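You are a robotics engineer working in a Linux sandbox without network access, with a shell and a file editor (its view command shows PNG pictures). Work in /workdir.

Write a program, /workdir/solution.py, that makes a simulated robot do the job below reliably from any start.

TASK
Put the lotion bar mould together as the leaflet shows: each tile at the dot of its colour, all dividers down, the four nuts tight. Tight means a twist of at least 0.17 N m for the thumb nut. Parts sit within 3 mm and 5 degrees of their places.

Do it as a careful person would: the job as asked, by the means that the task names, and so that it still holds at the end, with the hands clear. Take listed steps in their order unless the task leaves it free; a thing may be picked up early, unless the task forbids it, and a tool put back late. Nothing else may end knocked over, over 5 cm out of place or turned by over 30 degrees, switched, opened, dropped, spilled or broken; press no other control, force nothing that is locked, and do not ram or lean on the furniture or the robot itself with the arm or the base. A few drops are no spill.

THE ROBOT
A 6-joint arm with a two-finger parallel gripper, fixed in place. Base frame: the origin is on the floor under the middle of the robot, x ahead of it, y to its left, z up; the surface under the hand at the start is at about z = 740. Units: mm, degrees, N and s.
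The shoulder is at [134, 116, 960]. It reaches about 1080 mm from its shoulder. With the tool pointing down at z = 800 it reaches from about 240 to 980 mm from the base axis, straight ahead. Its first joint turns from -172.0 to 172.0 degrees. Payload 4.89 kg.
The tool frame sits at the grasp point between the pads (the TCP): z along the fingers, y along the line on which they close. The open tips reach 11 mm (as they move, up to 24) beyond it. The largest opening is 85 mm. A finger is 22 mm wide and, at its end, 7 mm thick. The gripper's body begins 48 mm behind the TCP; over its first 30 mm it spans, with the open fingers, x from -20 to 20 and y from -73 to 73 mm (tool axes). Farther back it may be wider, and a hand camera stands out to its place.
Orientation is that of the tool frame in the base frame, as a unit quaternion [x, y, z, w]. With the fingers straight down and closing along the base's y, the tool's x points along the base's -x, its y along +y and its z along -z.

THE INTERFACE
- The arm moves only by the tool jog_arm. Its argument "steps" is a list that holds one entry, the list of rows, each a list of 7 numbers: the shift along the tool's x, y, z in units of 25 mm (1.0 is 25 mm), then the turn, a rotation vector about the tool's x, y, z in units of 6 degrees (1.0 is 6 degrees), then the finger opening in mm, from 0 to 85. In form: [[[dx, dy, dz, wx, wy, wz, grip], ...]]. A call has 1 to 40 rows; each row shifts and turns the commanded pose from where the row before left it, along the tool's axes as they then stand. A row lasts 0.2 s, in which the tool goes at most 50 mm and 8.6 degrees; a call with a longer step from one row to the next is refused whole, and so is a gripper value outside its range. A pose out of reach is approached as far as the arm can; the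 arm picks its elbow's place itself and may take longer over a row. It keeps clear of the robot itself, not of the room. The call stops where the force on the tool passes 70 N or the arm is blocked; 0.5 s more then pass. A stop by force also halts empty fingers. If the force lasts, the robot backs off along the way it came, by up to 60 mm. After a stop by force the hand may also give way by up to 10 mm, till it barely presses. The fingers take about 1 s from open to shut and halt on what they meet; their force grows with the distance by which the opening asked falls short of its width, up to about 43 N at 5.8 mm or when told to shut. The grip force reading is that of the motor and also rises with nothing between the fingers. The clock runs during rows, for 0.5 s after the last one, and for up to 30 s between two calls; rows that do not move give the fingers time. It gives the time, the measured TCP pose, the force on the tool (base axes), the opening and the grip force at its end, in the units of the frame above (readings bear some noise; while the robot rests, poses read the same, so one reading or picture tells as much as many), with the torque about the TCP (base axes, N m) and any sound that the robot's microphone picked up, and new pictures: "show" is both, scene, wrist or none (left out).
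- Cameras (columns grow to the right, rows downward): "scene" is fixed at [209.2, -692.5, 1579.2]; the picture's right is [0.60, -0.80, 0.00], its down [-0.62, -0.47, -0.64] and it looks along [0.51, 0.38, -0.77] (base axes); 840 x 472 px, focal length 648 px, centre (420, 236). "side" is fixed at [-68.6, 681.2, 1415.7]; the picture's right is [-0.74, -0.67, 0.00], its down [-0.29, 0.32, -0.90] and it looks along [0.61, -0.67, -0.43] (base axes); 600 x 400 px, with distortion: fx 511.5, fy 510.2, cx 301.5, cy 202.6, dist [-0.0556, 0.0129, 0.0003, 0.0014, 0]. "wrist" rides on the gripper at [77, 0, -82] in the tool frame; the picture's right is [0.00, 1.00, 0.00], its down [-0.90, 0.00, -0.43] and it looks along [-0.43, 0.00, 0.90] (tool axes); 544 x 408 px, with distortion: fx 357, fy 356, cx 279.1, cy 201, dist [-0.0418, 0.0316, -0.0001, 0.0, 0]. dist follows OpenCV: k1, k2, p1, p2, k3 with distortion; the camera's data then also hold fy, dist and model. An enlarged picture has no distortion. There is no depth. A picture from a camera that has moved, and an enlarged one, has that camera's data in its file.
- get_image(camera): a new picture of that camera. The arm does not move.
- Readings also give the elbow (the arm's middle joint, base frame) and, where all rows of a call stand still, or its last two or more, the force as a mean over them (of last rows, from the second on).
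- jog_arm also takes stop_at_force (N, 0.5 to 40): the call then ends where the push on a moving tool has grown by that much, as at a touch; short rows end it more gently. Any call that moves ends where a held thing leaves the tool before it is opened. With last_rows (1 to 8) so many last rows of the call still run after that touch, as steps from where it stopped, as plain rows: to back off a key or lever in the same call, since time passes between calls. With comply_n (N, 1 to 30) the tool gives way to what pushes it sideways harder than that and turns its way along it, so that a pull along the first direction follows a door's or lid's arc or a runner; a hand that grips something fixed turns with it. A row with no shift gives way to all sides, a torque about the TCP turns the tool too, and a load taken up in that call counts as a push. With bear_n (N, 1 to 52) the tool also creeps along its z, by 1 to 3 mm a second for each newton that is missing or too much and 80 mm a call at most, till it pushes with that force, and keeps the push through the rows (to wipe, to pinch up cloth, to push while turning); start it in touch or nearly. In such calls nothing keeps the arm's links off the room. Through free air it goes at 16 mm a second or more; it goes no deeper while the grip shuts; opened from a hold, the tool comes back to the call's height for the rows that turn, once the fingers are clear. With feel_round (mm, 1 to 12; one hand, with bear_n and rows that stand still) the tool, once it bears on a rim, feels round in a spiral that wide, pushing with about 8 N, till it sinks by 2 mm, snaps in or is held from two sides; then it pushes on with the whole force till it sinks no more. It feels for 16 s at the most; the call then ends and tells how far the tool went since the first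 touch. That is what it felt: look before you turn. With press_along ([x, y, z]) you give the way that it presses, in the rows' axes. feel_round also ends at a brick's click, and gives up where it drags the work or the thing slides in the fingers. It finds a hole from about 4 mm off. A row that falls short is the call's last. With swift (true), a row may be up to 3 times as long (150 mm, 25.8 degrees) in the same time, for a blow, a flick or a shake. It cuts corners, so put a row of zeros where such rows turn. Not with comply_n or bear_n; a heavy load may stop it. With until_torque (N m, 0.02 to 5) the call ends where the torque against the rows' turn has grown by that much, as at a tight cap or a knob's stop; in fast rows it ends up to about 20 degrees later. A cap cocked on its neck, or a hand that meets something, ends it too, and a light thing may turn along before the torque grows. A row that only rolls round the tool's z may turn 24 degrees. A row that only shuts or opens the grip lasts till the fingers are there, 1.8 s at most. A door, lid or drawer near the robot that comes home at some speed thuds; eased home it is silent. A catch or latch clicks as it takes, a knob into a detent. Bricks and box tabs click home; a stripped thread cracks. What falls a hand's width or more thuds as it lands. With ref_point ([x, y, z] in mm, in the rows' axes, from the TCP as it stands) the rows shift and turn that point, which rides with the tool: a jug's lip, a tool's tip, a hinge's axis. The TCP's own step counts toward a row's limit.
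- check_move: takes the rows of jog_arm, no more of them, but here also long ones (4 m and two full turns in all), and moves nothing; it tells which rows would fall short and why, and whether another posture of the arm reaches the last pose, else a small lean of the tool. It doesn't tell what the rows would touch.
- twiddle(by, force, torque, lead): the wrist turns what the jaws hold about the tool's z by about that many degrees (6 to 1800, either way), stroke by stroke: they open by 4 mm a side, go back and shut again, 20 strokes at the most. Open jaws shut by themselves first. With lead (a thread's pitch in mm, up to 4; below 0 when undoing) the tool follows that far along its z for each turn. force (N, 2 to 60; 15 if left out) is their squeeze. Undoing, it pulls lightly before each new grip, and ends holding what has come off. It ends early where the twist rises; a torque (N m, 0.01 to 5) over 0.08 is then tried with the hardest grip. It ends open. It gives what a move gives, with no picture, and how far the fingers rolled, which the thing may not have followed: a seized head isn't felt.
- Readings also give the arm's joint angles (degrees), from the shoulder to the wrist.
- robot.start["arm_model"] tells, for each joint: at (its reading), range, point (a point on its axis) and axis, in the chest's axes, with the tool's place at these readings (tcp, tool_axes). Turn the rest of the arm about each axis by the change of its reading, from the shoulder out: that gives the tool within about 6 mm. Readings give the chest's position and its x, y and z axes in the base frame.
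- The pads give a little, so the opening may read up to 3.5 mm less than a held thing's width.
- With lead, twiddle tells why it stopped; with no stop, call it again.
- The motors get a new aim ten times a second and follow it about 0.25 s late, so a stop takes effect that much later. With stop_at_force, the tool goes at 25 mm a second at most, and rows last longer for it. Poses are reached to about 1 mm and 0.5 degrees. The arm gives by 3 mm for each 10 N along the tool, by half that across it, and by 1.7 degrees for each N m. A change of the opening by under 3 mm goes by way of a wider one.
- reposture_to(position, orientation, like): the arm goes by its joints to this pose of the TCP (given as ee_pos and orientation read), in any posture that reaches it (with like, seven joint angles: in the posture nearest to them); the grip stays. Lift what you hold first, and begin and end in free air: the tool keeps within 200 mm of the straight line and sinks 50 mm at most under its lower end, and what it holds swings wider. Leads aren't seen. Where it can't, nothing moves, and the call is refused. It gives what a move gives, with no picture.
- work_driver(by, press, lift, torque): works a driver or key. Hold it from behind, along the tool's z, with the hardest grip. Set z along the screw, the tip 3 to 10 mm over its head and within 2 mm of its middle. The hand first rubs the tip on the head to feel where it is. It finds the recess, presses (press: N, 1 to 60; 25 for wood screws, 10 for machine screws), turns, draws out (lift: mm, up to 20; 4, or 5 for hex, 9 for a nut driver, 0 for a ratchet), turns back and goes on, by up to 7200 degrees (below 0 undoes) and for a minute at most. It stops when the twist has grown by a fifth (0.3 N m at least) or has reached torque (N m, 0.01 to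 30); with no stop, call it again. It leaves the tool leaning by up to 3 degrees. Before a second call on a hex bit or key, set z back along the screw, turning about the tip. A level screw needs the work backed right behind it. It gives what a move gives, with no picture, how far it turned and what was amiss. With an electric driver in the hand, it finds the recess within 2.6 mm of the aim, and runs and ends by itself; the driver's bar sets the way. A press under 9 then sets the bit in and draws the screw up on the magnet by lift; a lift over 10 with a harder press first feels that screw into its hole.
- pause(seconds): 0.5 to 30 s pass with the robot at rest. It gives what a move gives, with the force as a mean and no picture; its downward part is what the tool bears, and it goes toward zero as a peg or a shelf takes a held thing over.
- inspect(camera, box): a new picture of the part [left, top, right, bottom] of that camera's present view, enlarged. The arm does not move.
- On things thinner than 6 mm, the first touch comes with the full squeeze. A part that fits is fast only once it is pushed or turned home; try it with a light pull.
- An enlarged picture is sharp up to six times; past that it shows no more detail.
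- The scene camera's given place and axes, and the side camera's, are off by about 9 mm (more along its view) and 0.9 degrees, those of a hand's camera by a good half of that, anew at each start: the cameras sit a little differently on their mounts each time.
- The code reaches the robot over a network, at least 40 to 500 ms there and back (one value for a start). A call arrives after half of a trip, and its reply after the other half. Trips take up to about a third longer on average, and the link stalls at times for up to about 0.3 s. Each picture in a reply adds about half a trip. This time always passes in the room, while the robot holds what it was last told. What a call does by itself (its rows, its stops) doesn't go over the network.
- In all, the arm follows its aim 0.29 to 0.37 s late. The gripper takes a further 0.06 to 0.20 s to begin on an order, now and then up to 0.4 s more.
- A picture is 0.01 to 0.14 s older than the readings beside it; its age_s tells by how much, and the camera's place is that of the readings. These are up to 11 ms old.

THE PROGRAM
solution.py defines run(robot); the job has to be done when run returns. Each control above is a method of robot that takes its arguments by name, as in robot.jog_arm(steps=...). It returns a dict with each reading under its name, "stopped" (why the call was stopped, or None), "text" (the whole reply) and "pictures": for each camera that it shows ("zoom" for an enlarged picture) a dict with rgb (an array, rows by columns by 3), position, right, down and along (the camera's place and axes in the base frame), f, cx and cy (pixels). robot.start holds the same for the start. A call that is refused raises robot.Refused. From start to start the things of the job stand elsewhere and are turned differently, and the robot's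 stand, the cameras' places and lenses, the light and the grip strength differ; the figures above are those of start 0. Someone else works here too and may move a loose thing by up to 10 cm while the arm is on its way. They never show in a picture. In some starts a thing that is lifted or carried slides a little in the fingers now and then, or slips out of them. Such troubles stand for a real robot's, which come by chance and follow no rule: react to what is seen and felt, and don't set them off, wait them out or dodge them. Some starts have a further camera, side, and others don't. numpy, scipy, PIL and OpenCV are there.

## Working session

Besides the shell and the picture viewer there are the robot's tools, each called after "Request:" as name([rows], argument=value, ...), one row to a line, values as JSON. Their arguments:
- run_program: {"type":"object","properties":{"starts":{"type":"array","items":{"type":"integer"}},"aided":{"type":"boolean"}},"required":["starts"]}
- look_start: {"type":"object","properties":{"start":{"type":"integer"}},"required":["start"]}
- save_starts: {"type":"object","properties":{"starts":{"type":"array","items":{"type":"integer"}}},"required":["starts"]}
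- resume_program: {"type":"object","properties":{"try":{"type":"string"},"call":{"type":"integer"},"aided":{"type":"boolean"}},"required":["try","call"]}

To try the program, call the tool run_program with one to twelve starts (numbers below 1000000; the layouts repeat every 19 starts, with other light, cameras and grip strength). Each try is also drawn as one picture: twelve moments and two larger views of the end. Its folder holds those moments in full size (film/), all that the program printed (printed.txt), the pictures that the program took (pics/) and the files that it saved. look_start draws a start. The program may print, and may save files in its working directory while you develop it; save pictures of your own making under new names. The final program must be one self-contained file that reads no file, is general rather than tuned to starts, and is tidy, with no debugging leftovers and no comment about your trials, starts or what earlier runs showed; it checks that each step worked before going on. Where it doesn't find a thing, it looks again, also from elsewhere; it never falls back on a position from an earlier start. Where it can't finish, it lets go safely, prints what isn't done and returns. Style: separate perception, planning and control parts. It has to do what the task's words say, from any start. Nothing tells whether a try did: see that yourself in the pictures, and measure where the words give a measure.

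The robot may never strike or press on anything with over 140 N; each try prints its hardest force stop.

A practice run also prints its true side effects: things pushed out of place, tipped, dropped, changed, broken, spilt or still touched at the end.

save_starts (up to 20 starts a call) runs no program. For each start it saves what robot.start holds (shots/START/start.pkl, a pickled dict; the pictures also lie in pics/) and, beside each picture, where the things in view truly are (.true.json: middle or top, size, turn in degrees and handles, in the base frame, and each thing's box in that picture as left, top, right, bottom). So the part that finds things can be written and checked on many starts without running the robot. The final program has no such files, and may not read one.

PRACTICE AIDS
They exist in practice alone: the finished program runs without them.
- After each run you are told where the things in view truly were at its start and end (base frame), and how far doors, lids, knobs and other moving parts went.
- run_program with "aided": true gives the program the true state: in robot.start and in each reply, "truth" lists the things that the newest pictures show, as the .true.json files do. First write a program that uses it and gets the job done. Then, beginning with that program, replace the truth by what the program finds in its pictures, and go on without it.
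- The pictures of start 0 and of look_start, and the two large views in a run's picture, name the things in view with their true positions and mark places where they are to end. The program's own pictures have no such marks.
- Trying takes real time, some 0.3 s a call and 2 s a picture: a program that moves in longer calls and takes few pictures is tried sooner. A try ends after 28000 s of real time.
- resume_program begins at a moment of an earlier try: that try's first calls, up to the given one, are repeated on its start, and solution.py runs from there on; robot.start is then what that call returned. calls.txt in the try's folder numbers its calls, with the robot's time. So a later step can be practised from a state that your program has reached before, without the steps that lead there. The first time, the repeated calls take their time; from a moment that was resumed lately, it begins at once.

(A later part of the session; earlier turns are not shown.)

```bash
cd /workdir/dev; cat src/e_control.py src/f_task.py
```

```text
# ======================================================================================================
# Control
# ======================================================================================================

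class Arm:
    """Moves the tool and the fingers, and keeps track of where they are."""

    def __init__(self, robot):
        self.robot, self.reply = robot, robot.start
        self.bias = np.zeros(3)         # from the tool's reading to its place by the hand camera's data
        self.aim, self.grip = self.tool, 85.0

    @property
    def tool(self):
        return pose(Rotation.from_quat(self.reply['orientation']).as_matrix(), self.reply['ee_pos'] + self.bias)

    @property
    def width(self):
        return self.reply['gripper_width']

    @property
    def laden(self):
        """Whether the fingers are shut on something."""
        return self.grip == 0 and self.width > 2.5

    def call(self, name, **arguments):
        try:
            return getattr(self.robot, name)(**arguments)
        except self.robot.Refused as refusal:
            raise Trouble(f'{name} was refused: {refusal}') from refusal

    def rows(self, poses):
        steps = [inverse(first) @ second for first, second in itertools.pairwise([self.aim, *poses])]
        return [[*map(float, step[:3, 3] / 25), *map(float, rotation_vector(step) / 6), float(self.grip)] for step in steps]

    def jog(self, poses, step=45.0, **options):
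        """Go through some poses in steps of at most a given length. Returns why that ended early, or None."""
        path = []
        for first, second in itertools.pairwise([self.aim, *poses]):
            length, degrees = difference(first, second)
            count = int(max(length / step, degrees / 8.3)) + 1
            path += [between(first, second, share) for share in np.arange(1, count + 1) / count]
        for begin in range(0, len(path), 40):
            chunk = path[begin:begin + 40]
            self.reply = self.call('jog_arm', steps=[self.rows(chunk)], **options)
            stopped = self.reply['stopped'] or ('out of reach' if 'short by' in self.reply['text'] else None)
            log('    jog', len(chunk), chunk[-1][:3, 3].round(1), 'err', (self.tool - chunk[-1])[:3, 3].round(1), round(difference(self.tool, chunk[-1])[1], 1), 'F', self.reply['wrist_force'], 'w', self.width, 't', self.reply['time_s'], options or '', (stopped or '')[:110], [line[:200] for line in self.reply['text'].split('\n') if 'sound' in line or 'short' in line or 'went' in line] or '') #dbg
            if stopped and 'as far along' in stopped and 'bear_n' not in options:
                way = unit(chunk[-1][:3, 3] - self.aim[:3, 3])
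                self.aim = shift(*way * (way @ (self.tool - self.aim)[:3, 3])) @ self.aim
                return stopped
            if stopped or 'bear_n' in options:
                self.aim = self.tool
                return stopped
            self.aim = between(chunk[-1], self.tool, 0.2)
        return None

    def move(self, poses, step=45.0):
        """Go through some poses in free air and come to rest."""
        stopped = self.jog([*poses, poses[-1]], step)
        if stopped:
            raise Trouble(f'a move ended early: {stopped}')

    def can_follow(self, poses):
        stride = max(len(poses) // 30, 1) + 1
        reply = self.call('check_move', steps=[self.rows(poses[::-stride][::-1])])
        if 'would fall short' in reply: log('    check', reply['text'][:200]) #dbg
        return 'would fall short' not in reply

    def touch(self, goal, force, step):
        """Go straight toward a pose until something is felt. Returns whether something was."""
        stopped = self.jog([goal], step, stop_at_force=force)
        if stopped and 'force' not in stopped:
            raise Trouble(f'a move ended early: {stopped}')
        return bool(stopped)

    def settle(self, goal):
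        """Come to a pose closely. The joints stick a little, so only part of each error is corrected."""
        for _ in range(3):
            self.move([shift(0, 0, 3) @ goal, goal], 5.0)
            error = self.tool[:2, 3] - goal[:2, 3]
            self.aim = between(self.aim, self.tool, 0.4)
            if np.linalg.norm(error) < 0.7:
                break

    def bear(self, force, seconds, **options):
        """Push straight down with a given force."""
        down = [float(value) for value in -self.tool[2, :3]]
        self.jog([self.aim] * int(5 * seconds), bear_n=force, press_along=down, **options)

    def set_grip(self, opening):
        self.grip = opening
        self.jog([self.aim] * 2)

    def twiddle(self, degrees, torque):
        """Turn what is between the fingers. Returns whether the twist rose to the torque."""
        self.reply = self.call('twiddle', by=degrees, force=15, torque=torque, lead=float(np.sign(degrees)))
        self.aim, self.grip = self.tool, self.width
        log('    twiddle', self.tool[:3, 3].round(1), 'w', self.width, 't', self.reply['time_s'], self.reply['text'].split('\n')[12:]) #dbg
        return 'rose to the torque' in (self.reply['stopped'] or '')

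    def picture(self, zoom=1.0):
        """A picture of the middle of the hand camera's view."""
        middle = np.array([272, 204])
        frame = [*map(float, middle - middle / zoom), *map(float, middle + middle / zoom)]
        return self.call('inspect', camera='wrist', box=frame)['pictures']['zoom']

    def correct(self, tool):
        """Take over the tool's place from a picture's data."""
        change = tool[:3, 3] - self.tool[:3, 3]
        self.bias, self.aim = self.bias + change, shift(*change) @ self.aim


# ======================================================================================================
# The job
# ======================================================================================================

class Scout:
    """Takes the hand camera to where it can see, and keeps the scene up to date."""
    SURVEY = [(210, -370, -20, -15), (-90, -370, 0, 15), (-90, 0, 0, 15), (210, 0, 0, -5), (-90, 380, 0, 15), (280, 380, 10, -5)]
    CALIBRATION = [(330, 0, 10, 2.5), (240, 0, 30, 1.8), (300, 75, 15, 1.8), (240, 0, -25, 1.8), (175, 0, 5, 1.2),
                   (300, -75, 15, 1.8), (250, -40, -15, 1.8)]

    def __init__(self, arm, planner):
        self.arm, self.planner = arm, planner
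        self.mount, self.white, self.scene = CAMERA, (1, 1, 1), None

    def travel(self, goal, opening=None, hold=None):
        """Go to a pose by a path that is clear."""
        arm = self.arm
        if arm.laden and not hold:
            raise Trouble('the fingers are not empty')
        for legs in itertools.islice(self.planner.routes(arm.tool, goal, opening or arm.width, hold), 4):
            poses = [tool for leg in legs for tool in [*leg, leg[-1]]]
            if arm.can_follow(poses):
                arm.grip = opening or arm.grip
                arm.move(poses, 23.0 if hold else 45.0)
                return
        raise Trouble('no clear path was found')

    def snap(self, zoom=1.0):
        picture = self.arm.picture(zoom)
        view = View(picture, self.mount, self.white, self.arm.width)
        self.arm.correct(view.tool)
        keep(picture, self) #dbg
        return view

    def view_from(self, tool, zoom=1.0):
        self.travel(tool, 85.0)
        return self.snap(zoom)

    def find_mould(self):
        """The mould's rough pose and its dots' colours."""
        for pitch, radius, bearing in itertools.product((10, -5), (560, 440), (-20, 10, -50, 40)):
            view = self.view_from(turn(Z, bearing) @ shift(radius, 0, 1130) @ downward(-bearing / 2, pitch))
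            found = find_mould(view, TABLE_HEIGHT + 8)
            if found:
                self.white = white_of(view, found[0])
                return found
        raise Trouble('the mould base was not found')

    def survey_views(self, mould, aside=0.0):
        views = []
        for x, y, yaw, pitch in self.SURVEY:
            tools = [looking_at(mould[:3, 3] + (x, y, 0), 480, yaw + aside, pitch - less, 0.0) for less in range(0, 30, 3)]
            tool = next((tool for tool in tools if self.planner.free(Room(self.scene), tool, 85)), None)
            if tool is not None:
                views.append(self.view_from(tool))
        return views

    def explore(self):
        """Find the mould, measure the camera's mount on it, and take stock of the table."""
        mould, colours = self.find_mould()
        views = self.survey_views(mould)
        self.scene = self.planner.scene = Scene(Table(views, mould), mould, colours)
        close = []
        for distance, yaw, pitch, zoom in self.CALIBRATION:
            tool = looking_at(apply(mould, DOTS[2]), distance, heading(mould[:3, 0]) + yaw, pitch, 0.0)
            if self.planner.free(Room(self.scene), tool, 85):
                close.append(self.view_from(tool, zoom))
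        self.mount, self.scene.mould, misfit = calibrate(close, mould, colours)
        log('calibrated', len(close), self.scene.mould[:3, 3].round(2), round(heading(self.scene.mould[:3, 0]), 2), round(misfit, 3), colours) #dbg
        if misfit > 0.6:
            raise Trouble('the hand camera could not be calibrated')
        for view in views:
            view.adjust(self.mount, self.white)
        self.scene.table = Table(views, self.scene.mould)
        self.scene.update(views)

    def survey(self, aside):
        """Look over the whole table again, from other directions."""
        self.scene.update(self.survey_views(self.scene.mould, aside))

    def refind_mould(self):
        scene = self.scene
        scene.move_mould(self.find_mould()[0] @ shift(0, 0, scene.mould[2, 3] - TABLE_HEIGHT - 8))
        views = self.look_at(apply(scene.mould, DOTS[2]), 260)
        for _ in range(2):
            scene.track(views)

    def look_at(self, place, distance, aside=0.0):
        return [self.view_from(tool) for tool in self.planner.stereo(place, distance, aside)]

    def look_at_part(self, kind, place, aside=0.0):
        return self.look_at(place, 210 + kind.shape.radius, aside)

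    def locate(self, seat, attempt):
        """A loose part for a seat, measured from close by."""
        for search in range(attempt, attempt + 8):
            aside = (0, 25, -25)[search % 3]
            parts = self.scene.loose(seat.kind, seat.colour)
            if not parts:
                self.survey(aside)
                continue
            parts.sort(key=lambda part: np.linalg.norm(part.place - self.scene.mould[:3, 3]))
            part = parts[attempt // 3 % len(parts)]
            if self.scene.review(self.look_at_part(part.kind, part.place, aside), part):
                return part
        raise Trouble(f'no {seat.colour} {seat.kind.name} was found')

    def check(self, seat, part, aside=0.0):
        """Whether a part is seen to sit in its seat."""
        scene, kind = self.scene, seat.kind
        views = self.look_at_part(kind, apply(scene.mould, seat.frame[:3, 3]), aside)
        part.seated, part.frame = True, scene.mould @ seat.frame
        scene.track(views)
        due = scene.mould @ seat.frame
        frame, confirmed = fit_edges(views, kind.shape, part.colour, due, [2, 2, 3, 2, 2, 2], scene.screens_near(due, part))
        length, degrees = difference(due, frame)
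        log('  check', seat.name, (inverse(scene.mould) @ frame - seat.frame)[:3, 3].round(2), rotation_vector(frame @ inverse(due)).round(2), round(confirmed, 2)) #dbg
        part.frame, part.seated = frame, confirmed > 0.35 and length < 2.7 and degrees < 4 and frame[2, 3] - due[2, 3] < 2
        return part.seated


class Assembler:
    """Takes the parts to their seats, one after the other."""
    ATTEMPTS = 7
    TORQUE = 0.25
    THREAD = 6.4        # how far above its seat a nut meets the thread

    def __init__(self, robot):
        self.arm = Arm(robot)
        self.planner = Planner(Kinematics(robot.start))
        self.scout = Scout(self.arm, self.planner)
        self.seats, self.hold, self.mould_lost = [], None, False

    @property
    def scene(self):
        return self.scout.scene

    def assemble(self):
        self.scout.explore()
        self.seats = leaflet_steps(self.scene.colours)
        for seat in self.seats:
            self.fill(seat)

    def fill(self, seat):
        for attempt in range(self.ATTEMPTS):
            log('==', seat.name, attempt) #dbg
            try:
                if self.mould_lost:
                    self.scout.refind_mould()
                    self.mould_lost = False
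                self.clear_mould(seat)
                part = self.fetch(seat, attempt)
                self.insert(seat)
                if seat.kind is NUT:
                    self.tighten(seat)
                self.let_go()
                if self.scout.check(seat, part) or self.scout.check(seat, part, 30):
                    seat.part = part
                    return
                raise Trouble('it does not sit right')
            except SETBACKS as setback:
                print(f'{seat.name}: {setback}')
                log('!!', setback if isinstance(setback, Trouble) else traceback.format_exc()) #dbg
                with contextlib.suppress(*SETBACKS):
                    self.recover()
        raise Trouble(f'the {seat.name} could not be fitted')

    def goal_of(self, seat):
        """Where a part is to be let go. A divider follows the grooves as the walls stand."""
        frame = self.scene.mould @ seat.frame
        if seat.kind is DIVIDER:
            walls = [other.part.frame for other in self.seats if other.kind is WALL]
            far, near = (min(apply(wall, [(x, 5, 0) for x in GROOVES]), key=lambda groove: np.linalg.norm(groove - frame[:3, 3]))
                         for wall in walls)
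            frame = shift(*(far + near)[:2] / 2, frame[2, 3]) @ turn(Z, heading(far - near))
        return shift(0, 0, self.THREAD * (seat.kind is NUT)) @ frame

    def clear_mould(self, seat):
        """Take away loose parts of other sorts that lie on the mould."""
        for part in self.scene.loose():
            if (part.kind, part.colour) != (seat.kind, seat.colour) and self.scene.on_plate(part.place):
                self.put_aside(part)

    def put_aside(self, part):
        if part in self.scene.parts and self.scene.review(self.scout.look_at_part(part.kind, part.place), part):
            transfer = next(self.planner.removals(part), None)
            if transfer:
                self.pick(transfer)
                self.set_down(transfer.goal)

    def fetch(self, seat, attempt):
        """Bring a part over a seat, held so that it can be fitted. It is set down and taken anew on the way if need be."""
        for _ in range(5):
            part, goal = self.scout.locate(seat, attempt), self.goal_of(seat)
            transfer = next(self.planner.transfers(part, [goal]), None)
            if transfer:
                self.pick(transfer)
                self.carry(transfer.goal, seat.kind.entry + 12)
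                return part
            tilt, turns, _ = part.kind.rest_of(part.frame)
            transfer = next(self.planner.detours(part, goal, 2 if tilt > 20 else turns), None)
            if not transfer:
                for other in self.planner.neighbours(part)[:1]:
                    self.put_aside(other)
                raise Trouble('there is no way to take hold of it')
            self.pick(transfer)
            self.set_down(transfer.goal)
        raise Trouble('it could not be turned upright')

    def pick(self, transfer):
        arm, hold, part = self.arm, transfer.hold, transfer.hold.part
        back = shift(0, 0, -self.planner.APPROACH)
        log('  pick', part.place.round(1), 'w', hold.width, transfer.opening, inverse(hold.frame)[:3, 3].round(1), 'lean', round(angle(hold.tool_for(part.frame)[:3, 2], -Z)), 'to', transfer.goal[:3, 3].round()) #dbg
        self.scout.travel(hold.tool_for(part.frame) @ back, transfer.opening)
        frame, confirmed = fit_edges([self.scout.snap()], part.kind.shape, part.colour, part.frame,
                                     [1.5, 1.5, 0.2, 0.1, 0.1, 2], self.scene.screens_near(part.frame, part))
        log('  before', (frame - part.frame)[:3, 3].round(2), rotation_vector(frame @ inverse(part.frame)).round(2), round(confirmed, 2)) #dbg
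        if confirmed < 0.3 or np.linalg.norm(frame[:3, 3] - part.place) > 3:
            raise Trouble('it is no longer where it was seen')
        part.frame = frame if part.kind is not NUT else pose(part.frame[:3, :3], frame[:3, 3])
        tool = hold.tool_for(part.frame)
        arm.aim = between(arm.aim, arm.tool, 0.5)
        if arm.touch(tool @ shift(0, 0, -35), 8, 5.0) or arm.touch(tool, 8, 4.0):
            raise Trouble('the fingers met something on the way to it')
        arm.set_grip(0.0)
        if not -4 < arm.width - hold.width < 2 or arm.width < 2.5:
            raise Trouble('the fingers did not shut on it as planned')
        error = apply(inverse(arm.tool), tool[:3, 3])
        hold.frame = shift(error[0], 0, error[2]) @ hold.frame
        self.hold = hold
        if arm.touch(shift(0, 0, 16) @ arm.aim, 30, 5.0):
            raise Trouble('it does not come free')

    def still_held(self):
        return self.arm.laden and self.arm.width > self.hold.width - 5

    def carry(self, goal, height):
        """Bring the held part to some height over a pose."""
        self.scout.travel(shift(0, 0, height) @ self.hold.tool_for(goal), hold=self.hold)
        if not self.still_held():
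            raise Trouble('it slipped out of the fingers')

    def measure_hold(self):
        """Take a picture and see in it how the part sits in the fingers."""
        hold, view = self.hold, self.scout.snap()
        frame, confirmed = fit_in_hand(view, hold.part, hold.frame)
        if confirmed < 0.3:
            raise Trouble('it was not made out in the fingers')
        hold.frame = frame
        hold.part.frame = view.tool @ frame
        return view

    def aim_at(self, seat):
        """The tool pose that puts the held part in its seat, by one picture of the part and the mould."""
        scene, hold = self.scene, self.hold
        view = self.measure_hold()
        if not scene.track([view]):
            self.mould_lost = True
            raise Trouble('the mould is no longer where it was')
        for wall in [other.part for other in self.seats if other.kind is WALL and seat.kind is DIVIDER]:
            frame, confirmed = fit_edges([view], WALL.shape, wall.colour, wall.frame, [0.5, 0.5, 0.01, 0.01, 0.01, 0.2],
                                         scene.screens_near(wall.frame, wall), (1.0, 0.6, 0.4, 0.3))
            log('  wall', (frame - wall.frame)[:3, 3].round(2), rotation_vector(frame @ inverse(wall.frame)).round(2), round(confirmed, 2)) #dbg
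            wall.frame = frame if confirmed > 0.4 else wall.frame
        tool = hold.tool_for(seat.kind.nearest(self.goal_of(seat), hold.part.frame))
        if not self.planner.opening_for(Room(scene, hold.part), hold, tool, (6, 3)):
            raise Trouble('it has shifted too far in the fingers')
        return tool

    def insert(self, seat):
        """Lower the held part into its seat, feeling for the way in where it catches."""
        arm, entry = self.arm, seat.kind.entry
        for _ in range(3):
            tool = self.aim_at(seat)
            arm.settle(shift(0, 0, entry + 3) @ tool)
            for remedy in ({'feel_round': 3}, {'comply_n': 2}, None):
                arm.touch(shift(0, 0, tool[2, 3] - arm.aim[2, 3] - 5) @ arm.aim, 6, 2.0)
                left = arm.tool[2, 3] - tool[2, 3]
                log('  left', round(left, 2), (arm.tool - tool)[:2, 3].round(2)) #dbg
                if left < 2.0 and self.still_held():
                    return
                if remedy:
                    arm.bear(8, 2, **remedy)
                    if arm.tool[2, 3] - tool[2, 3] < 2.0 and self.still_held():
                        return
            arm.touch(shift(0, 0, entry + 12 - left) @ arm.aim, 30, 5.0)
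            if not self.still_held():
                raise Trouble('it slipped out of the fingers')
        raise Trouble('it does not go in')

    def tighten(self, seat):
        """Spin the nut down its stud until the twist rises."""
        arm, nut = self.arm, self.hold.part
        stud = apply(self.scene.mould, seat.frame[:3, 3])
        tips = stud[2] + 4.5 + tip_reach(self.hold.width)
        if angle(arm.tool[:3, 2], -Z) > 3:
            self.let_go()
            above = shift(*stud[:2], tips + 35) @ downward(heading(stud))
            self.scout.travel(above, 40.0)
            arm.settle(above)
            if arm.touch(shift(0, 0, -31) @ above, 8, 4.0):
                raise Trouble('the fingers met something on the way to it')
        self.hold, nut.frame = None, self.goal_of(seat)
        for _ in range(6):
            if arm.twiddle(1800, self.TORQUE):
                return
            if 'nothing' in arm.reply['text']:
                raise Trouble('the nut came off its stud')
            arm.move([pose((swing(arm.tool[:3, 2], -Z) @ arm.tool)[:3, :3], (*stud[:2], tips + 1.5))])
        raise Trouble('the nut does not get tight')

    def set_down(self, goal):
        arm, hold = self.arm, self.hold
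        self.carry(goal, 20)
        self.measure_hold()
        tool = hold.tool_for(goal)
        arm.settle(shift(0, 0, 8) @ tool)
        arm.touch(shift(0, 0, -8) @ tool, 3, 1.0)
        self.let_go()

    def let_go(self):
        """Open the fingers a little and draw them back."""
        arm, hold = self.arm, self.hold
        opening = min(arm.width + 8, 85.0)
        if hold:
            hold.part.frame = arm.tool @ hold.frame
            opening = self.planner.opening_for(Room(self.scene, hold.part), hold, shift(0, 0, 2) @ arm.tool, (6, 3)) or opening
        if arm.laden:
            arm.set_grip(opening)
        self.hold = None
        arm.touch(arm.aim @ shift(0, 0, -self.planner.APPROACH), 20, 5.0)

    def recover(self):
        """Get the hand empty and clear after a step that went wrong."""
        arm, hold, scene = self.arm, self.hold, self.scene
        if not hold:
            self.let_go()
            return
        with contextlib.suppress(*SETBACKS, StopIteration):
            if self.still_held():
                self.set_down(next(self.planner.set_downs(hold)))
                return
        if arm.laden:
            with contextlib.suppress(*SETBACKS, StopIteration):
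                place = next(self.planner.clearings(hold.part, Z))[0][:3, 3]
                self.scout.travel(pose(arm.tool[:3, :3], (*place[:2], max(arm.tool[2, 3], 860))), hold=hold)
            arm.touch(shift(0, 0, TABLE_HEIGHT - arm.aim[2, 3]) @ arm.aim, 3, 2.5)
        self.hold, place = None, arm.tool[:3, 3] * [1, 1, 0] + TABLE_HEIGHT * Z
        scene.parts.remove(hold.part)
        self.let_go()
        scene.update(self.scout.look_at(place, 380))

    def withdraw(self):
        """Leave the hand empty and well clear of the mould."""
        if self.arm.laden:
            self.recover()
        if self.scene:
            self.scout.travel(turn(Z, heading(self.scene.mould[:3, 3])) @ shift(480, 0, 1050) @ downward(0), 85.0)


def run(robot):
    assembler = Assembler(robot)
    try:
        assembler.assemble()
    except SETBACKS as setback:
        print(f'Stopped: {setback}.')
    with contextlib.suppress(*SETBACKS):
        assembler.withdraw()
    undone = [seat.name for seat in assembler.seats if not seat.part] if assembler.seats else ['all parts']
    print(f'Not fitted: {", ".join(undone)}.' if undone else 'The mould is assembled.')
```

```bash
cd /workdir/dev; cat build.sh dbg.py ed.py lib.py rs.py vh.py t_det.py t_plan.py t_dry.py; ls; ls ../runs | tail -20
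```

```text
#!/bin/sh
cd /workdir/dev
if [ "$1" = final ]; then cat src/*.py | grep -v '#dbg$' > ../solution.py; else cat src/*.py dbg.py > ../solution.py; fi
python3 -m py_compile ../solution.py && rm -rf ../__pycache__ && wc -l ../solution.py


import json, pickle, time, traceback
np.set_printoptions(precision=2, suppress=True, linewidth=250, legacy='1.25')
_N = [0]
def log(*a):
    with open('log.txt', 'a') as f: print(*a, file=f)
def keep(picture, scout):
    _N[0] += 1; name = 'p%03d' % _N[0]
    cv2.imwrite(name + '.png', np.ascontiguousarray(picture['rgb'][:, :, ::-1]))
    d = {k: (v.tolist() if hasattr(v, 'tolist') else v) for k, v in picture.items() if k != 'rgb'}
    s = scout.scene
    d.update(w=scout.arm.width, mount=scout.mount.tolist(), white=list(map(float, scout.white)))
    if s: d.update(mould=s.mould.tolist(), colours=s.colours, racks=[r.tolist() for r in s.racks], parts=[(p.kind.name, p.colour, p.frame.tolist(), bool(p.seated)) for p in s.parts])
    json.dump(d, open(name + '.json', 'w')); log('   ', name, 'bias', scout.arm.bias.round(2))
_run = run
def run(robot):
    t = time.time()
    try: _run(robot)
    except Exception: log(traceback.format_exc()); print(traceback.format_exc()[-700:])
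    log('wall time', round(time.time() - t), 'cpu', round(time.process_time()))
def sub(p,pairs):
    p='/workdir/dev/src/'+p; s=open(p).read()
    for a,b in pairs:
        if isinstance(a,tuple):
            i=s.index(a[0]); a=s[i:s.index(a[1],i)] if a[1] else s[i:]
        assert a in s,a
        s=s.replace(a,b,1)
    open(p,'w').write(s)
import glob, json, os, sys, pickle
_src=''.join(open(f).read() for f in sorted(glob.glob('/workdir/dev/src/*.py')))
open('/tmp/lib_src.py','w').write(_src)
exec(compile(_src,'/tmp/lib_src.py','exec'))
np.set_printoptions(precision=2,suppress=True,linewidth=170)
def pic(path):
    j=json.load(open(path+'.json')); j['rgb']=cv2.imread(path+'.png')[:,:,::-1].copy(); return j
SURVEYS=sorted(glob.glob('/workdir/runs/00[67]_start*/'),key=lambda d:int(d.split('start')[1][:-1]))
from mont import mont
def overlay(view,items,reach=0.4,up=2,crop=None,gam=0.7):
    im=(255*np.clip(view.rgb[:,:,::-1],0,1)**gam).astype(np.uint8); im=cv2.resize(im,None,fx=up,fy=up,interpolation=cv2.INTER_CUBIC)
    allp=[]
    for it in items:
        shape,colour,frame=it[:3]; scr=list(it[3]) if len(it)>3 else []
        idx,out=visible_edges(view,shape,frame,[view.fingers()]+scr)
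        if len(idx)<3: continue
        px,n,sc,off,st=edge_offsets(view,shape,frame,idx,out,colour,reach); allp.append(px)
        for p,nn,s,o,w in zip(px,n,sc,off,st):
            q=((p+0.5)*up-0.5); ok=w>0.3 and abs(o)<np.hypot(0.15*s,0.5)*2
            cv2.circle(im,tuple((q*16).astype(int)),16,(0,255,0) if ok else (0,0,255),-1,cv2.LINE_AA,4)
    if crop and allp:
        P=np.vstack(allp)*up; c=(P.min(0)+P.max(0))/2; h=max((np.ptp(P,axis=0)/[4,3]).max()*0.5*crop,20)
        im=cv2.getRectSubPix(im,(int(8*h),int(6*h)),tuple(map(float,c)))
    return im
def label(im,t,w=500):
    im=cv2.resize(im,(w,int(w*.75)),interpolation=cv2.INTER_AREA); cv2.putText(im,t,(3,14),0,0.45,(0,255,255),1); return im
"""rebuild the scene of a run at a picture"""
from vh import *
KINDS={k.name:k for k in (TILE,WALL,DIVIDER,NUT)}
def survey_of(d):
    names=sorted(glob.glob(d+'/p[0-9]*.json'))
    first=next(i for i,n in enumerate(names) if 'mould' in json.load(open(n)))
    j=json.load(open(names[first+8]))
    views=[View(pic(n[:-5]),np.array(j['mount']),j['white'],85) for n in names[first-6:first]]
    return views,np.array(j['mould']),j['colours']
_T={}
def scene_at(d,p):
    d='/workdir/runs/'+d
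    if d not in _T:
        views,mould,colours=survey_of(d); _T[d]=Table(views,mould)
    j=json.load(open(d+'/'+p+'.json'))
    s=Scene(_T[d],np.array(j['mould']),j['colours']); s.racks=[np.array(r) for r in j['racks']]
    s.parts=[Part(KINDS[k],c,np.array(f),se) for k,c,f,se in j['parts']]
    return s
def views_at(d,*ps): return [load('/workdir/runs/'+d+'/'+p)[1] for p in ps]
import sys
from lib import *
def load(path):
    j=pic(path); v=View(j,np.array(j['mount']),j['white'],j['w']); return j,v
if __name__=='__main__':
    ims=[]
    for a in sys.argv[2:]:
        j,v=load('/workdir/runs/'+a)
        im=(255*np.clip(v.raw[:,:,::-1],0,1)**0.8).astype(np.uint8)
        ims.append(label(im,a,640))
    while len(ims)%2: ims.append(ims[0]*0)
    cv2.imwrite(sys.argv[1],np.vstack([np.hstack(ims[i:i+2]) for i in range(0,len(ims),2)]))
from lib import *
import lib,time
L=[]; lib.log=lambda *a:L.append(a)
cal=pickle.load(open('cal.pkl','rb'))
ims=[]
for k in (map(int,sys.argv[1:]) if len(sys.argv)>1 else range(19)):
    D=SURVEYS[k]; mount,m,w,cols=cal[D]; t0=time.time(); L.clear()
    vs=[View(pic(D+f'v{i}'),mount,w) for i in range(6)]
    s=Scene(Table(vs,m),m,cols); s.update(vs)
    tr=json.load(open(D+'truth.json')); off=m[:3,3]-[*tr[0]['centre'][:2],748]
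    cnt={K.name:sum(p.kind is K for p in s.parts) for K in (TILE,WALL,DIVIDER,NUT)}
    bad=[]; worst=0
    for t in tr[1:]:
        c=[p for p in s.parts if p.kind.name in t['name']]
        if not c: continue
        p=min(c,key=lambda p:np.linalg.norm(p.place-off-t['centre'])); e=np.linalg.norm(p.place-off-t['centre']); r=p.kind.rest_of(p.frame); worst=max(worst,e)
        if e>3 or abs(angle(p.frame[:3,2],Z)-t['tilt'])>5 and abs(180-angle(p.frame[:3,2],Z)-t['tilt'])>5: bad.append((t['name'],t['centre'],t['tilt'],(p.place-off).round(),round(r[0]),r[1]))
    acc=[l[-1] for l in L if l[-1]>0.25]; rej=[l[-1] for l in L if l[-1]<=0.25]
    print(k,list(cnt.values()),'worst %.1f'%worst,'acc min',min(acc),'rej',len(rej),max(rej+[0]),'%.0fs'%(time.time()-t0),[(p.kind.name,p.kind.rest_of(p.frame)[1]) for p in s.parts if p.kind.rest_of(p.frame)[1] and p.kind is not TILE],bad,flush=True)
    if len(sys.argv)>1:
        for l in L: print('   ',*l)
        ims+=[label(overlay(v,[(p.kind.shape,p.colour,p.frame) for p in s.parts]),'',600) for v in vs]
if ims: mont(ims,'/tmp/m1.png',3,600)
from lib import *
import lib,time
lib.log=lambda *a:None
cal=pickle.load(open('cal.pkl','rb'))
st=pickle.load(open('/workdir/shots/0/start.pkl','rb')); kin=Kinematics(st)
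def scene_of(k):
    f=f'/tmp/scene{k}.pkl'
    D=SURVEYS[k]; mount,m,w,cols=cal[D]
    vs=[View(pic(D+f'v{i}'),mount,w) for i in range(6)]
    s=Scene(Table(vs,m),m,cols)
    if os.path.exists(f): s.parts=[Part({K.name:K for K in (TILE,WALL,DIVIDER,NUT)}[n],c,F) for n,c,F in pickle.load(open(f,'rb'))]
    else: s.update(vs); pickle.dump([(p.kind.name,p.colour,p.frame) for p in s.parts],open(f,'wb'))
    return s
if __name__=='__main__':
    T=lambda p,q:pose(Rotation.from_quat(q).as_matrix(),p)
    print(kin.solve(np.array([T(st['ee_pos'],st['orientation']),T([721.2,-138.6,825.3],[0.166,0.986,0.005,0.001]),T([722.3,-138.4,826.8],[0.996,0.088,-0.002,0.0])])))
    for K in (TILE,WALL,DIVIDER,NUT):
        t=time.time(); print(K.name,len(grasps(K)[0]),time.time()-t)
from t_plan import *
for k in map(int,sys.argv[1:]):
    s=scene_of(k); P=Planner(kin,s); cur=shift(520,-200,1130)@downward(0,10); out=[]; t0=time.time()
    for p in s.parts:
        if p.kind in (TILE,DIVIDER):
            p.frame=rest_on(p.kind.shape,turn(Z,heading(np.cross(p.frame[:3,1],Z))),*p.place[:2],s.level(p.place))
            if p.kind is DIVIDER: s.racks.append(p.frame.copy())
    for seat in leaflet_steps(s.colours):
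        c=[p for p in s.parts if p.kind is seat.kind and p.colour==seat.colour and not p.seated]
        if not c: out.append('MISSING'); continue
        p=c[0]; G=s.mould@seat.frame@shift(0,0,6.4*(seat.kind is NUT))
        for n in range(4):
            t=time.time()
            try: looks=P.stereo(p.place,330 if p.kind is WALL else 230)
            except Trouble: out.append('NOLOOK'); looks=[]
            tr=next(P.transfers(p,[G]),None); direct=tr is not None
            tr=tr or next(P.detours(p,G,p.kind.rest_of(p.frame)[1]),None)
            if not tr: out.append('NOPLAN '+seat.name); break
            A=tr.hold.tool_for(p.frame); B=tr.hold.tool_for(tr.goal); rs=[]
            for T in looks+[A@shift(0,0,-50)]:
                r=next(P.routes(cur,T,85 if T is not A else tr.opening),None); rs.append(r and (len(r)-3,int(r[1][-1][2,3]))); cur=T
            r=next(P.routes(shift(0,0,30)@A,shift(0,0,seat.kind.entry+12)@B,tr.hold.width,tr.hold),None); rs.append(r and (len(r)-3,int(r[1][-1][2,3]))); cur=B@shift(0,0,-50)
            H=inverse(tr.hold.frame)@shift(0,0,tip_reach(tr.hold.width))
            if k==int(sys.argv[1]) or not direct or None in rs or angle(A[:3,2],-Z)>10 or any(x[0] for x in rs): out.append(f'{seat.name} {direct} w{tr.hold.width} o{tr.opening} tip{H[:3,3].round(1)} lean {angle(A[:3,2],-Z):.0f} {angle(B[:3,2],-Z):.0f} J7 {kin.solve(np.array([A,B]))[0][:,5].round()} {rs} {tr.goal[:3,3].round()} {time.time()-t:.1f}s')
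            p.frame=tr.goal
            if direct: p.seated=True; break
    print('==',k,'%.0fs'%(time.time()-t0)); print('\n'.join(out),flush=True)
ba0.py
build.sh
cal.pkl
core0.py
core1.py
dbg.py
ed.py
ex_common.py
inhand_cases.py
lib.py
meas0.py
mont.py
rs.py
src
t_cal.py
t_col.py
t_det.py
t_dims.py
t_dry.py
t_edgeon.py
t_ev.py
t_fit.py
t_grip.py
t_like.py
t_plan.py
t_rect.py
t_table.py
vh.py
x_head.py
x_run.py
007_start37
008_start0
009_start0
010_start0
011_start0
012_start0
013_start24
014_start39
015_start40
015_start41
015_start42
015_start43
015_start44
015_start46
015_start50
015_start52
015_start53
015_start54
015_start55
015_start56
```

```bash
cd /workdir/runs; for d in 015_*; do echo "== $d: $(tail -2 $d/log.txt | head -1 | cut -c1-100) | $(tail -1 $d/log.txt)"; grep -c . $d/log.txt; cat $d/printed.txt | cut -c1-160 | head -14; done; grep -h twiddle 015_*/log.txt | sed 's/.*\] w/w/' | sed 's/t [0-9.]* //' | cut -c1-260 | sed 's/[0-9.]\+/N/g' | sort | uniq -c | sort -rn | head
```

```text
== 015_start40:     jog 11 [ 454.6 -154.1 1050. ] err [-0.6  1.5  0.4] 0.2 F [-0.5, -0.1, -0.1] w 85.2 t 1720.7    | wall time 2942 cpu 152
686
The mould is assembled.
== 015_start41:     jog 12 [ 461.  -133.6 1050. ] err [ 0.8  0.5 -2.4] 0.2 F [0.4, 0.4, 0.1] w 85.3 t 2205.9    | wall time 3600 cpu 285
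844
divider 2: there is no way to take hold of it
divider 2: there is no way to take hold of it
divider 3: there is no way to take hold of it
divider 3: there is no way to take hold of it
divider 3: there is no way to take hold of it
divider 4: there is no way to take hold of it
divider 4: the fingers did not shut on it as planned
divider 4: there is no way to take hold of it
divider 5: there is no way to take hold of it
divider 5: the fingers did not shut on it as planned
divider 5: there is no way to take hold of it
divider 6: there is no way to take hold of it
divider 6: there is no way to take hold of it
divider 6: there is no way to take hold of it
== 015_start42:     jog 15 [ 427.3 -218.7 1050. ] err [0.1 0.2 0.1] 0.1 F [0.2, 0.2, -0.6] w 84.9 t 3039.2    | wall time 4556 cpu 325
1414
nut 4: no yellow nut was found
nut 4: no yellow nut was found
nut 4: no yellow nut was found
nut 4: no yellow nut was found
nut 4: no yellow nut was found
nut 4: no yellow nut was found
nut 4: no yellow nut was found
Stopped: the nut 4 could not be fitted.
Not fitted: nut 4.
== 015_start43:     jog 17 [ 454.7 -153.9 1050. ] err [-0.3 -1.2 -2.2] 0.1 F [-0.1, -0.1, 0.2] w 85.1 t 1316.4    | wall time 2116 cpu 199
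756
blue tile: it is no longer where it was seen
near wall: a move ended early: stopped in row 8: the held thing left the tool; the commanded pose is now the measured one
divider 1: it does not go in
divider 6: there is no room to look at a part
divider 6: there is no room to look at a part
divider 6: there is no room to look at a part
divider 6: there is no room to look at a part
divider 6: there is no room to look at a part
divider 6: there is no room to look at a part
divider 6: there is no room to look at a part
Stopped: the divider 6 could not be fitted.
Not fitted: divider 6, nut 1, nut 2, nut 3, nut 4.
== 015_start44:     jog 19 [ 460.8 -134.3 1050. ] err [ 2.3  0.  -0.4] 0.4 F [0.0, 0.6, -0.5] w 85.2 t 1985.6    | wall time 3998 cpu 920
691
nut 1: the nut does not get tight
nut 1: a move ended early: stopped in row 4: the held thing left the tool; the commanded pose is now the measured one
nut 1: the nut does not get tight
nut 1: there is no way to take hold of it
nut 1: there is no way to take hold of it
nut 1: there is no way to take hold of it
nut 1: there is no way to take hold of it
Stopped: the nut 1 could not be fitted.
Not fitted: nut 1, nut 2, nut 3, nut 4.
== 015_start46:     jog 15 [ 473.4  -79.3 1050. ] err [-0.5  0.4 -1.4] 0.3 F [-0.7, -0.1, 0.4] w 85.6 t 2337.5    | wall time 3721 cpu 433
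1326
near wall: it does not go in
near wall: no clear path was found
divider 2: it does not go in
divider 6: no white divider was found
divider 6: no white divider was found
divider 6: no white divider was found
divider 6: no white divider was found
divider 6: no white divider was found
divider 6: no white divider was found
divider 6: no white divider was found
Stopped: the divider 6 could not be fitted.
Not fitted: divider 6, nut 1, nut 2, nut 3, nut 4.
== 015_start50:     jog 11 [ 454.4 -154.7 1050. ] err [-0.9 -1.9  0.4] 0.3 F [0.1, -0.1, -0.7] w 85.2 t 1740.2    | wall time 2951 cpu 157
716
purple tile: it has shifted too far in the fingers
The mould is assembled.
== 015_start52:     jog 10 [ 450.9 -164.7 1050. ] err [ 0.1  0.2 -2.1] 0.3 F [0.8, -0.7, -1.1] w 85.1 t 1473.0    | wall time 2449 cpu 220
900
blue tile: the fingers did not shut on it as planned
pink tile: a move ended early: stopped in row 26: the held thing left the tool; the commanded pose is now the measured one
divider 3: it does not go in
divider 4: a move ended early: stopped in row 7: the held thing left the tool; the commanded pose is now the measured one
divider 4: it does not go in
divider 4: there is no way to take hold of it
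divider 5: there is no way to take hold of it
divider 5: there is no way to take hold of it
divider 5: there is no way to take hold of it
divider 5: there is no way to take hold of it
divider 5: there is no way to take hold of it
divider 6: there is no way to take hold of it
divider 6: there is no way to take hold of it
divider 6: there is no way to take hold of it
== 015_start53:     jog 12 [ 458.2 -142.9 1050. ] err [ 0.   0.5 -0.4] 0.2 F [-0.3, 1.1, -0.5] w 84.7 t 2212.3    | wall time 3512 cpu 537
1440
blue tile: it is no longer where it was seen
blue tile: there is no way to take hold of it
yellow tile: a move ended early: stopped in row 25: the held thing left the tool; the commanded pose is now the measured one
divider 2: it does not go in
divider 3: a move ended early: stopped in row 8: the held thing left the tool; the commanded pose is now the measured one
divider 6: no white divider was found
divider 6: no white divider was found
divider 6: no white divider was found
divider 6: no white divider was found
divider 6: no white divider was found
divider 6: no white divider was found
divider 6: no white divider was found
Stopped: the divider 6 could not be fitted.
Not fitted: divider 6, nut 1, nut 2, nut 3, nut 4.
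== 015_start54:     jog 12 [ 469. -102. 1050.] err [0.1 0.7 1.8] 0.3 F [-0.5, 0.0, -0.9] w 85.3 t 1717.2    | wall time 2875 cpu 144
674
The mould is assembled.
== 015_start55:     jog 16 [ 458.1 -143.2 1050. ] err [-0.2 -0.5 -2.4] 0.2 F [-0.2, -0.3, 0.5] w 85.2 t 2302.9    | wall time 3552 cpu 440
1264
pink tile: a move ended early: stopped in row 9: the held thing left the tool; the commanded pose is now the measured one
divider 5: it does not go in
divider 6: no white divider was found
divider 6: no white divider was found
divider 6: no white divider was found
divider 6: no white divider was found
divider 6: no white divider was found
divider 6: no white divider was found
divider 6: no white divider was found
Stopped: the divider 6 could not be fitted.
Not fitted: divider 6, nut 1, nut 2, nut 3, nut 4.
== 015_start56:     jog 11 [ 455.  -152.8 1050. ] err [-1.   0.7 -0.2] 0.2 F [0.1, -0.5, 0.5] w 85.1 t 1628.4    | wall time 2823 cpu 143
661
The mould is assembled.
     54 w N ['fingers rolled: N', 'strokes: N']
     23 w N ['fingers rolled: N', 'strokes: N', 'stopped: the twist at the wrist rose to the torque asked for']
      4 w N ['fingers rolled: N', 'strokes: N', 'stopped: it turns too hard, or the strokes slip, at about N N m']
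```

```bash
cd /workdir/runs; grep -h -B3 -A6 'too hard' 015_*/log.txt | cut -c1-330 | head -60
```

```text
    jog 2 [ 644.2 -308.5  823.1] err [-0.5 -0.1 -0.2] 0.3 F [-0.3, 0.1, -0.9] w 37.2 t 1078.3   
    twiddle [ 643.7 -307.7  821.2] w 36.1 t 1141.5 ['fingers rolled: 900.0', 'strokes: 6']
    jog 2 [ 644.2 -308.5  823.1] err [ 0.8 -0.9  0.2] 0.2 F [-0.1, 0.0, 0.6] w 36.1 t 1143.0   
    twiddle [ 644.2 -307.5  825.7] w 36.1 t 1178.8 ['fingers rolled: 207.0', 'strokes: 4', 'stopped: it turns too hard, or the strokes slip, at about 0.22 N m']
    jog 2 [ 644.2 -308.5  823.1] err [-1.2  0.2 -0.9] 0.4 F [0.0, 0.4, -0.5] w 36.1 t 1180.3   
    twiddle [ 643.1 -307.   827.1] w 35.6 t 1216.8 ['fingers rolled: 207.0', 'strokes: 4', 'stopped: it turns too hard, or the strokes slip, at about 0.22 N m']
    jog 2 [ 644.2 -308.5  823.1] err [0.4 0.2 0.2] 0.1 F [-0.7, 0.0, -0.3] w 35.6 t 1218.2   
    twiddle [ 644.6 -308.2  830.3] w 35.7 t 1252.8 ['fingers rolled: 151.0', 'strokes: 4', 'stopped: it turns too hard, or the strokes slip, at about 0.22 N m']
    jog 2 [ 644.2 -308.5  823.1] err [0.1 0.4 0. ] 0.3 F [-0.9, 0.8, -0.1] w 35.7 t 1254.3   
    twiddle [ 643.9 -307.9  830.2] w 35.7 t 1290.0 ['fingers rolled: 158.0', 'strokes: 4', 'stopped: it turns too hard, or the strokes slip, at about 0.23 N m']
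    jog 2 [ 644.2 -308.5  823.1] err [ 1.1 -0.9  0.3] 0.1 F [0.2, 0.6, 0.7] w 35.7 t 1291.5   
!! the nut does not get tight
    jog 10 [ 644.4 -308.7  873.2] err [-0.9 -0.1  0.2] 0.0 F [0.8, 0.9, 0.1] w 35.7 t 1294.7 {'stop_at_force': 20}  
== nut 1 1
    jog 18 [ 578.5 -307.8  914.3] err [ 0.3  0.1 -0.1] 0.2 F [-0.4, 1.0, -0.1] w 85.4 t 1300.7   
    p097 bias [-0.43 -0.29 -0.03]
```

```bash
cd /workdir/runs; grep -n -A75 '== divider 4 0' 015_start52/log.txt | cut -c1-210 | head -150
```

```text
568:== divider 4 0
569-    jog 15 [ 706.2 -615.9  901.3] err [-0.5 -0.2 -1.2] 0.2 F [-1.0, 0.5, 0.1] w 85.5 t 898.1   
570-    p094 bias [-0.85 -1.1  -1.26]
571-    jog 16 [ 752.2 -584.1  918.3] err [-0.7 -0.3 -0.8] 0.1 F [-0.1, 0.3, 0.0] w 85.5 t 902.8   
572-    p095 bias [-1.   -0.62 -1.34]
573-  review False white [ 785.7 -650.6  772.2] ('divider', array([ 785.6, -650.7,  772.2]), array([0., 0.])) 0.78
574-  review True white [ 789.1 -612.7  772.2] ('divider', array([ 788.9, -612.7,  772.2]), array([0., 0.])) 0.73
575-  pick [ 788.9 -612.7  772.2] w 5.0 23.0 [ 8.2  0.  30.4] lean 15 to [ 683. -231.  772.]
576-    jog 12 [ 767.9 -610.7  850.9] err [0.4 0.1 0. ] 0.3 F [0.2, -0.4, -0.3] w 22.6 t 909.2   
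577-    p096 bias [-1.2  -0.85 -1.19]
578-  before [ 0.11  0.19 -0.  ] [-0.    0.    0.18] 0.75
579-    jog 4 [ 771.8 -611.   836.4] err [ 0.4  0.  -0. ] 0.4 F [-0.7, 0.4, 0.2] w 22.6 t 911.1 {'stop_at_force': 8}  
580-    jog 9 [ 780.9 -611.8  802.6] err [ 0.5  0.5 -0.8] 0.4 F [-0.4, 0.3, -0.9] w 22.6 t 913.8 {'stop_at_force': 8}  
581-    jog 2 [ 781.  -611.7  802.5] err [ 0.4  0.4 -0.4] 0.4 F [-0.4, -0.1, -0.4] w 4.5 t 915.6   
582-    jog 4 [ 781.1 -611.6  818.4] err [-0.1  0.2 -0.2] 0.3 F [0.4, -0.2, -0.7] w 4.5 t 917.2 {'stop_at_force': 30}  
583-    jog 28 [ 675.  -231.1  845.8] err [ 100.7 -357.2   19.1] 4.8 F [0.1, 0.4, -1.4] w 0.0 t 919.9  stopped in row 7: the held thing left the tool; the commanded pose is now the measured one 
584-!! a move ended early: stopped in row 7: the held thing left the tool; the commanded pose is now the measured one
585-    jog 11 [ 762.8 -586.9  913.2] err [-0.4 -1.1  0.7] 0.2 F [0.7, -0.8, 0.1] w 0.0 t 922.9 {'stop_at_force': 20}  
586-    jog 11 [ 593.7 -597.2  953.2] err [-0.4 -0.5 -0.3] 0.2 F [0.7, 0.8, -0.4] w 85.2 t 926.1   
587-    p097 bias [-0.94 -0.97 -1.23]
588-    jog 16 [ 679.5 -515.3  993.1] err [-0.4 -1.4  0.5] 0.4 F [-1.1, -0.3, 0.4] w 85.2 t 930.7   
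589-    p098 bias [-1.03 -0.57 -1.1 ]
590-found white [ 792. -619.  765.] ('divider', array([ 784., -612.,  772.])) 0.76
591-== divider 4 1
592-    jog 16 [ 786.8 -565.8  918.3] err [-0.3 -0.9  0.2] 0.4 F [0.4, 0.1, 0.1] w 85.2 t 936.9   
593-    p099 bias [-0.08 -0.04 -1.48]
594-    jog 20 [ 738.9 -601.9  918.3] err [ 0.  -0.5 -0.1] 0.4 F [-0.2, -0.3, 0.6] w 85.2 t 942.2   
595-    p100 bias [-0.99 -1.06 -1.55]
596-  review False white [ 785.6 -650.7  772.2] ('divider', array([ 785.7, -650.6,  772.2]), array([0., 0.])) 0.79
597-  review True white [ 784.4 -612.4  772.2] ('divider', array([ 785. , -612.7,  772.2]), array([0., 0.])) 0.82
598-found white [ 819. -841.  765.] ('divider', array([ 781., -850.,  763.])) 0.16
599-  pick [ 785.  -612.7  772.2] w 5.0 23.0 [ 8.2  0.  30.4] lean 15 to [ 683. -231.  772.]
600-    jog 8 [ 764.  -611.   850.9] err [-0.  -0.3 -0.6] 0.2 F [0.0, 0.2, -1.0] w 23.0 t 948.8   
601-    p101 bias [-1.35 -0.98 -1.11]
602-  before [0.08 0.61 0.  ] [-0.    0.    0.38] 0.83
603-    jog 4 [ 768.  -610.8  836.4] err [0.3 0.2 0.5] 0.1 F [0.2, 0.0, 0.6] w 23.0 t 950.8 {'stop_at_force': 8}  
604-    jog 9 [ 777.  -611.5  802.6] err [-0.  -0.5 -0.2] 0.1 F [0.0, -0.1, -0.6] w 23.0 t 953.4 {'stop_at_force': 8}  
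605-    jog 2 [ 777.  -611.6  802.6] err [-0.  -0.4 -0.1] 0.1 F [-0.4, 0.4, -0.6] w 4.7 t 955.2   
606-    jog 4 [ 777.  -611.7  818.6] err [-0.1 -0.2  0.7] 0.1 F [-0.8, -0.2, 0.0] w 4.7 t 956.9 {'stop_at_force': 30}  
607-    jog 28 [ 674.5 -231.1  846.3] err [-0.5  0.3  1.3] 0.3 F [-0.2, 0.2, -0.3] w 4.7 t 963.9   
608-    p102 bias [-1.35 -0.99 -1.59]
609-  in hand firm [ 0.05  0.07 -0.02] [0.03 0.   0.06] 0.64
610-  in hand slid [ 2.66 -0.06 -0.28] [ 0.09 -2.62  0.04] 0.86
611-  track 5 0 [-0.32  0.23] -0.04 [0.1  0.27]
612-  wall [-0.09 -0.04 -0.  ] [-0.  0. -0.] 0.8
613-  wall [-0.01  0.05 -0.  ] [-0.    0.    0.02] 0.83
614-    jog 4 [ 678.2 -230.9  837.9] err [-0.1 -0.  -0.1] 0.1 F [-0.2, -0.1, 0.5] w 4.7 t 966.2   
615-    jog 21 [ 678.2 -230.9  797.4] err [-1.  -0.2 12.2] 0.1 F [-1.9, 0.5, 0.1] w 4.7 t 970.5 {'stop_at_force': 6} stopped in row 18: the force on the tool changed by as much as was asked; the commanded pose 
616-  left 7.18 [-1.07 -0.24]
617-    jog 10 [ 678.2 -230.9  809.6] err [-2.5  1.7 -2.4] 3.0 F [-9.7, 0.3, 6.9] w 4.7 t 987.9 {'bear_n': 8, 'press_along': [0.2147630598414564, -0.0010802970816974667, 0.9766655830353348], 'feel_round': 3}  [
618-    jog 5 [ 675.7 -229.2  797.4] err [ 0.  -0.2  9.9] 0.2 F [-3.6, 0.8, 1.1] w 4.7 t 989.3 {'stop_at_force': 6} stopped in row 4: the force on the tool changed by as much as was asked; the commanded pose no
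619-  left 4.88 [-2.57  1.46]
620-    jog 10 [ 675.7 -229.2  807.3] err [-0.2 -0.3 -0.2] 0.2 F [-1.2, 1.1, 6.7] w 4.7 t 992.1 {'bear_n': 8, 'press_along': [0.2598897645989857, 0.012572599658166187, 0.9655564406053743], 'comply_n': 2}  
621-    jog 5 [ 675.5 -229.5  797.4] err [0.  0.1 9.8] 0.0 F [-0.5, 0.1, 1.4] w 4.7 t 993.4 {'stop_at_force': 6} stopped in row 3: the force on the tool changed by as much as was asked; the commanded pose now l
622-  left 4.78 [-2.77  1.46]
623-    jog 8 [ 675.5 -229.5  846.9] err [-0.1  0.5 -0.5] 0.2 F [0.7, 0.0, -1.0] w 4.7 t 995.8 {'stop_at_force': 30}  
624-    p103 bias [-1.01 -1.42 -1.21]
625-  in hand firm [-0.02  0.04  0.02] [-0.04 -0.11  0.02] 0.82
626-  in hand slid [-0.36  0.06  0.82] [-0.05 -0.12  0.06] 0.84
627-  track none 0
628-  wall [0.25 0.56 0.  ] [ 0.    0.   -0.02] 0.83
629-  wall [0.13 0.26 0.  ] [-0.    0.    0.02] 0.86
630-    jog 4 [ 678.4 -230.5  838. ] err [0.  0.1 0.1] 0.3 F [0.3, -0.6, -0.5] w 4.7 t 998.2   
631-    jog 21 [ 678.5 -230.4  797.5] err [-0.9  0.3 12.3] 0.2 F [-0.3, 0.3, -0.2] w 4.7 t 1002.2 {'stop_at_force': 6} stopped in row 17: the force on the tool changed by as much as was asked; the commanded pos
632-  left 7.34 [-0.86  0.35]
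633-    jog 10 [ 678.5 -230.4  809.8] err [-2.4 -1.1 -2. ] 2.0 F [-3.6, 0.8, 7.7] w 4.7 t 1019.6 {'bear_n': 8, 'press_along': [0.2128285425567039, 0.003763919598995487, 0.9770823119791093], 'feel_round': 3}  ['
634-    jog 6 [ 676.1 -231.5  797.5] err [ 0.2 -0.1 10.3] 0.2 F [0.5, 0.0, 1.0] w 4.7 t 1021.0 {'stop_at_force': 6} stopped in row 4: the force on the tool changed by as much as was asked; the commanded pose no
635-  left 5.34 [-2.16 -1.15]
636-    jog 10 [ 676.1 -231.5  807.8] err [ 0.  -0.5 -0.3] 0.4 F [-2.2, 0.7, 6.8] w 4.7 t 1023.9 {'bear_n': 8, 'press_along': [0.24204521614034394, -0.012148216230256656, 0.9701889167507519], 'comply_n': 2}  
637-    jog 6 [ 676.1 -232.   797.5] err [-0.2  0.2 10.1] 0.1 F [-0.4, 0.0, 1.2] w 4.7 t 1025.3 {'stop_at_force': 6} stopped in row 4: the force on the tool changed by as much as was asked; the commanded pose n
638-  left 5.14 [-2.56 -1.35]
639-    jog 8 [ 676.1 -232.   847. ] err [-0.4 -0.1 -0.1] 0.4 F [-0.4, -0.5, -0.8] w 4.7 t 1027.7 {'stop_at_force': 30}  
640-    p104 bias [-1.12 -0.93 -1.26]
641-  in hand firm [ 0.15 -0.06  0.  ] [ 0.   -0.02  0.  ] 0.74
642-  in hand slid [ 0.01 -0.09 -1.52] [-0.01 -1.63 -0.01] 0.81
643-  track 5 0 [ 0.28 -0.07] -0.03 [0.08 0.15]
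```

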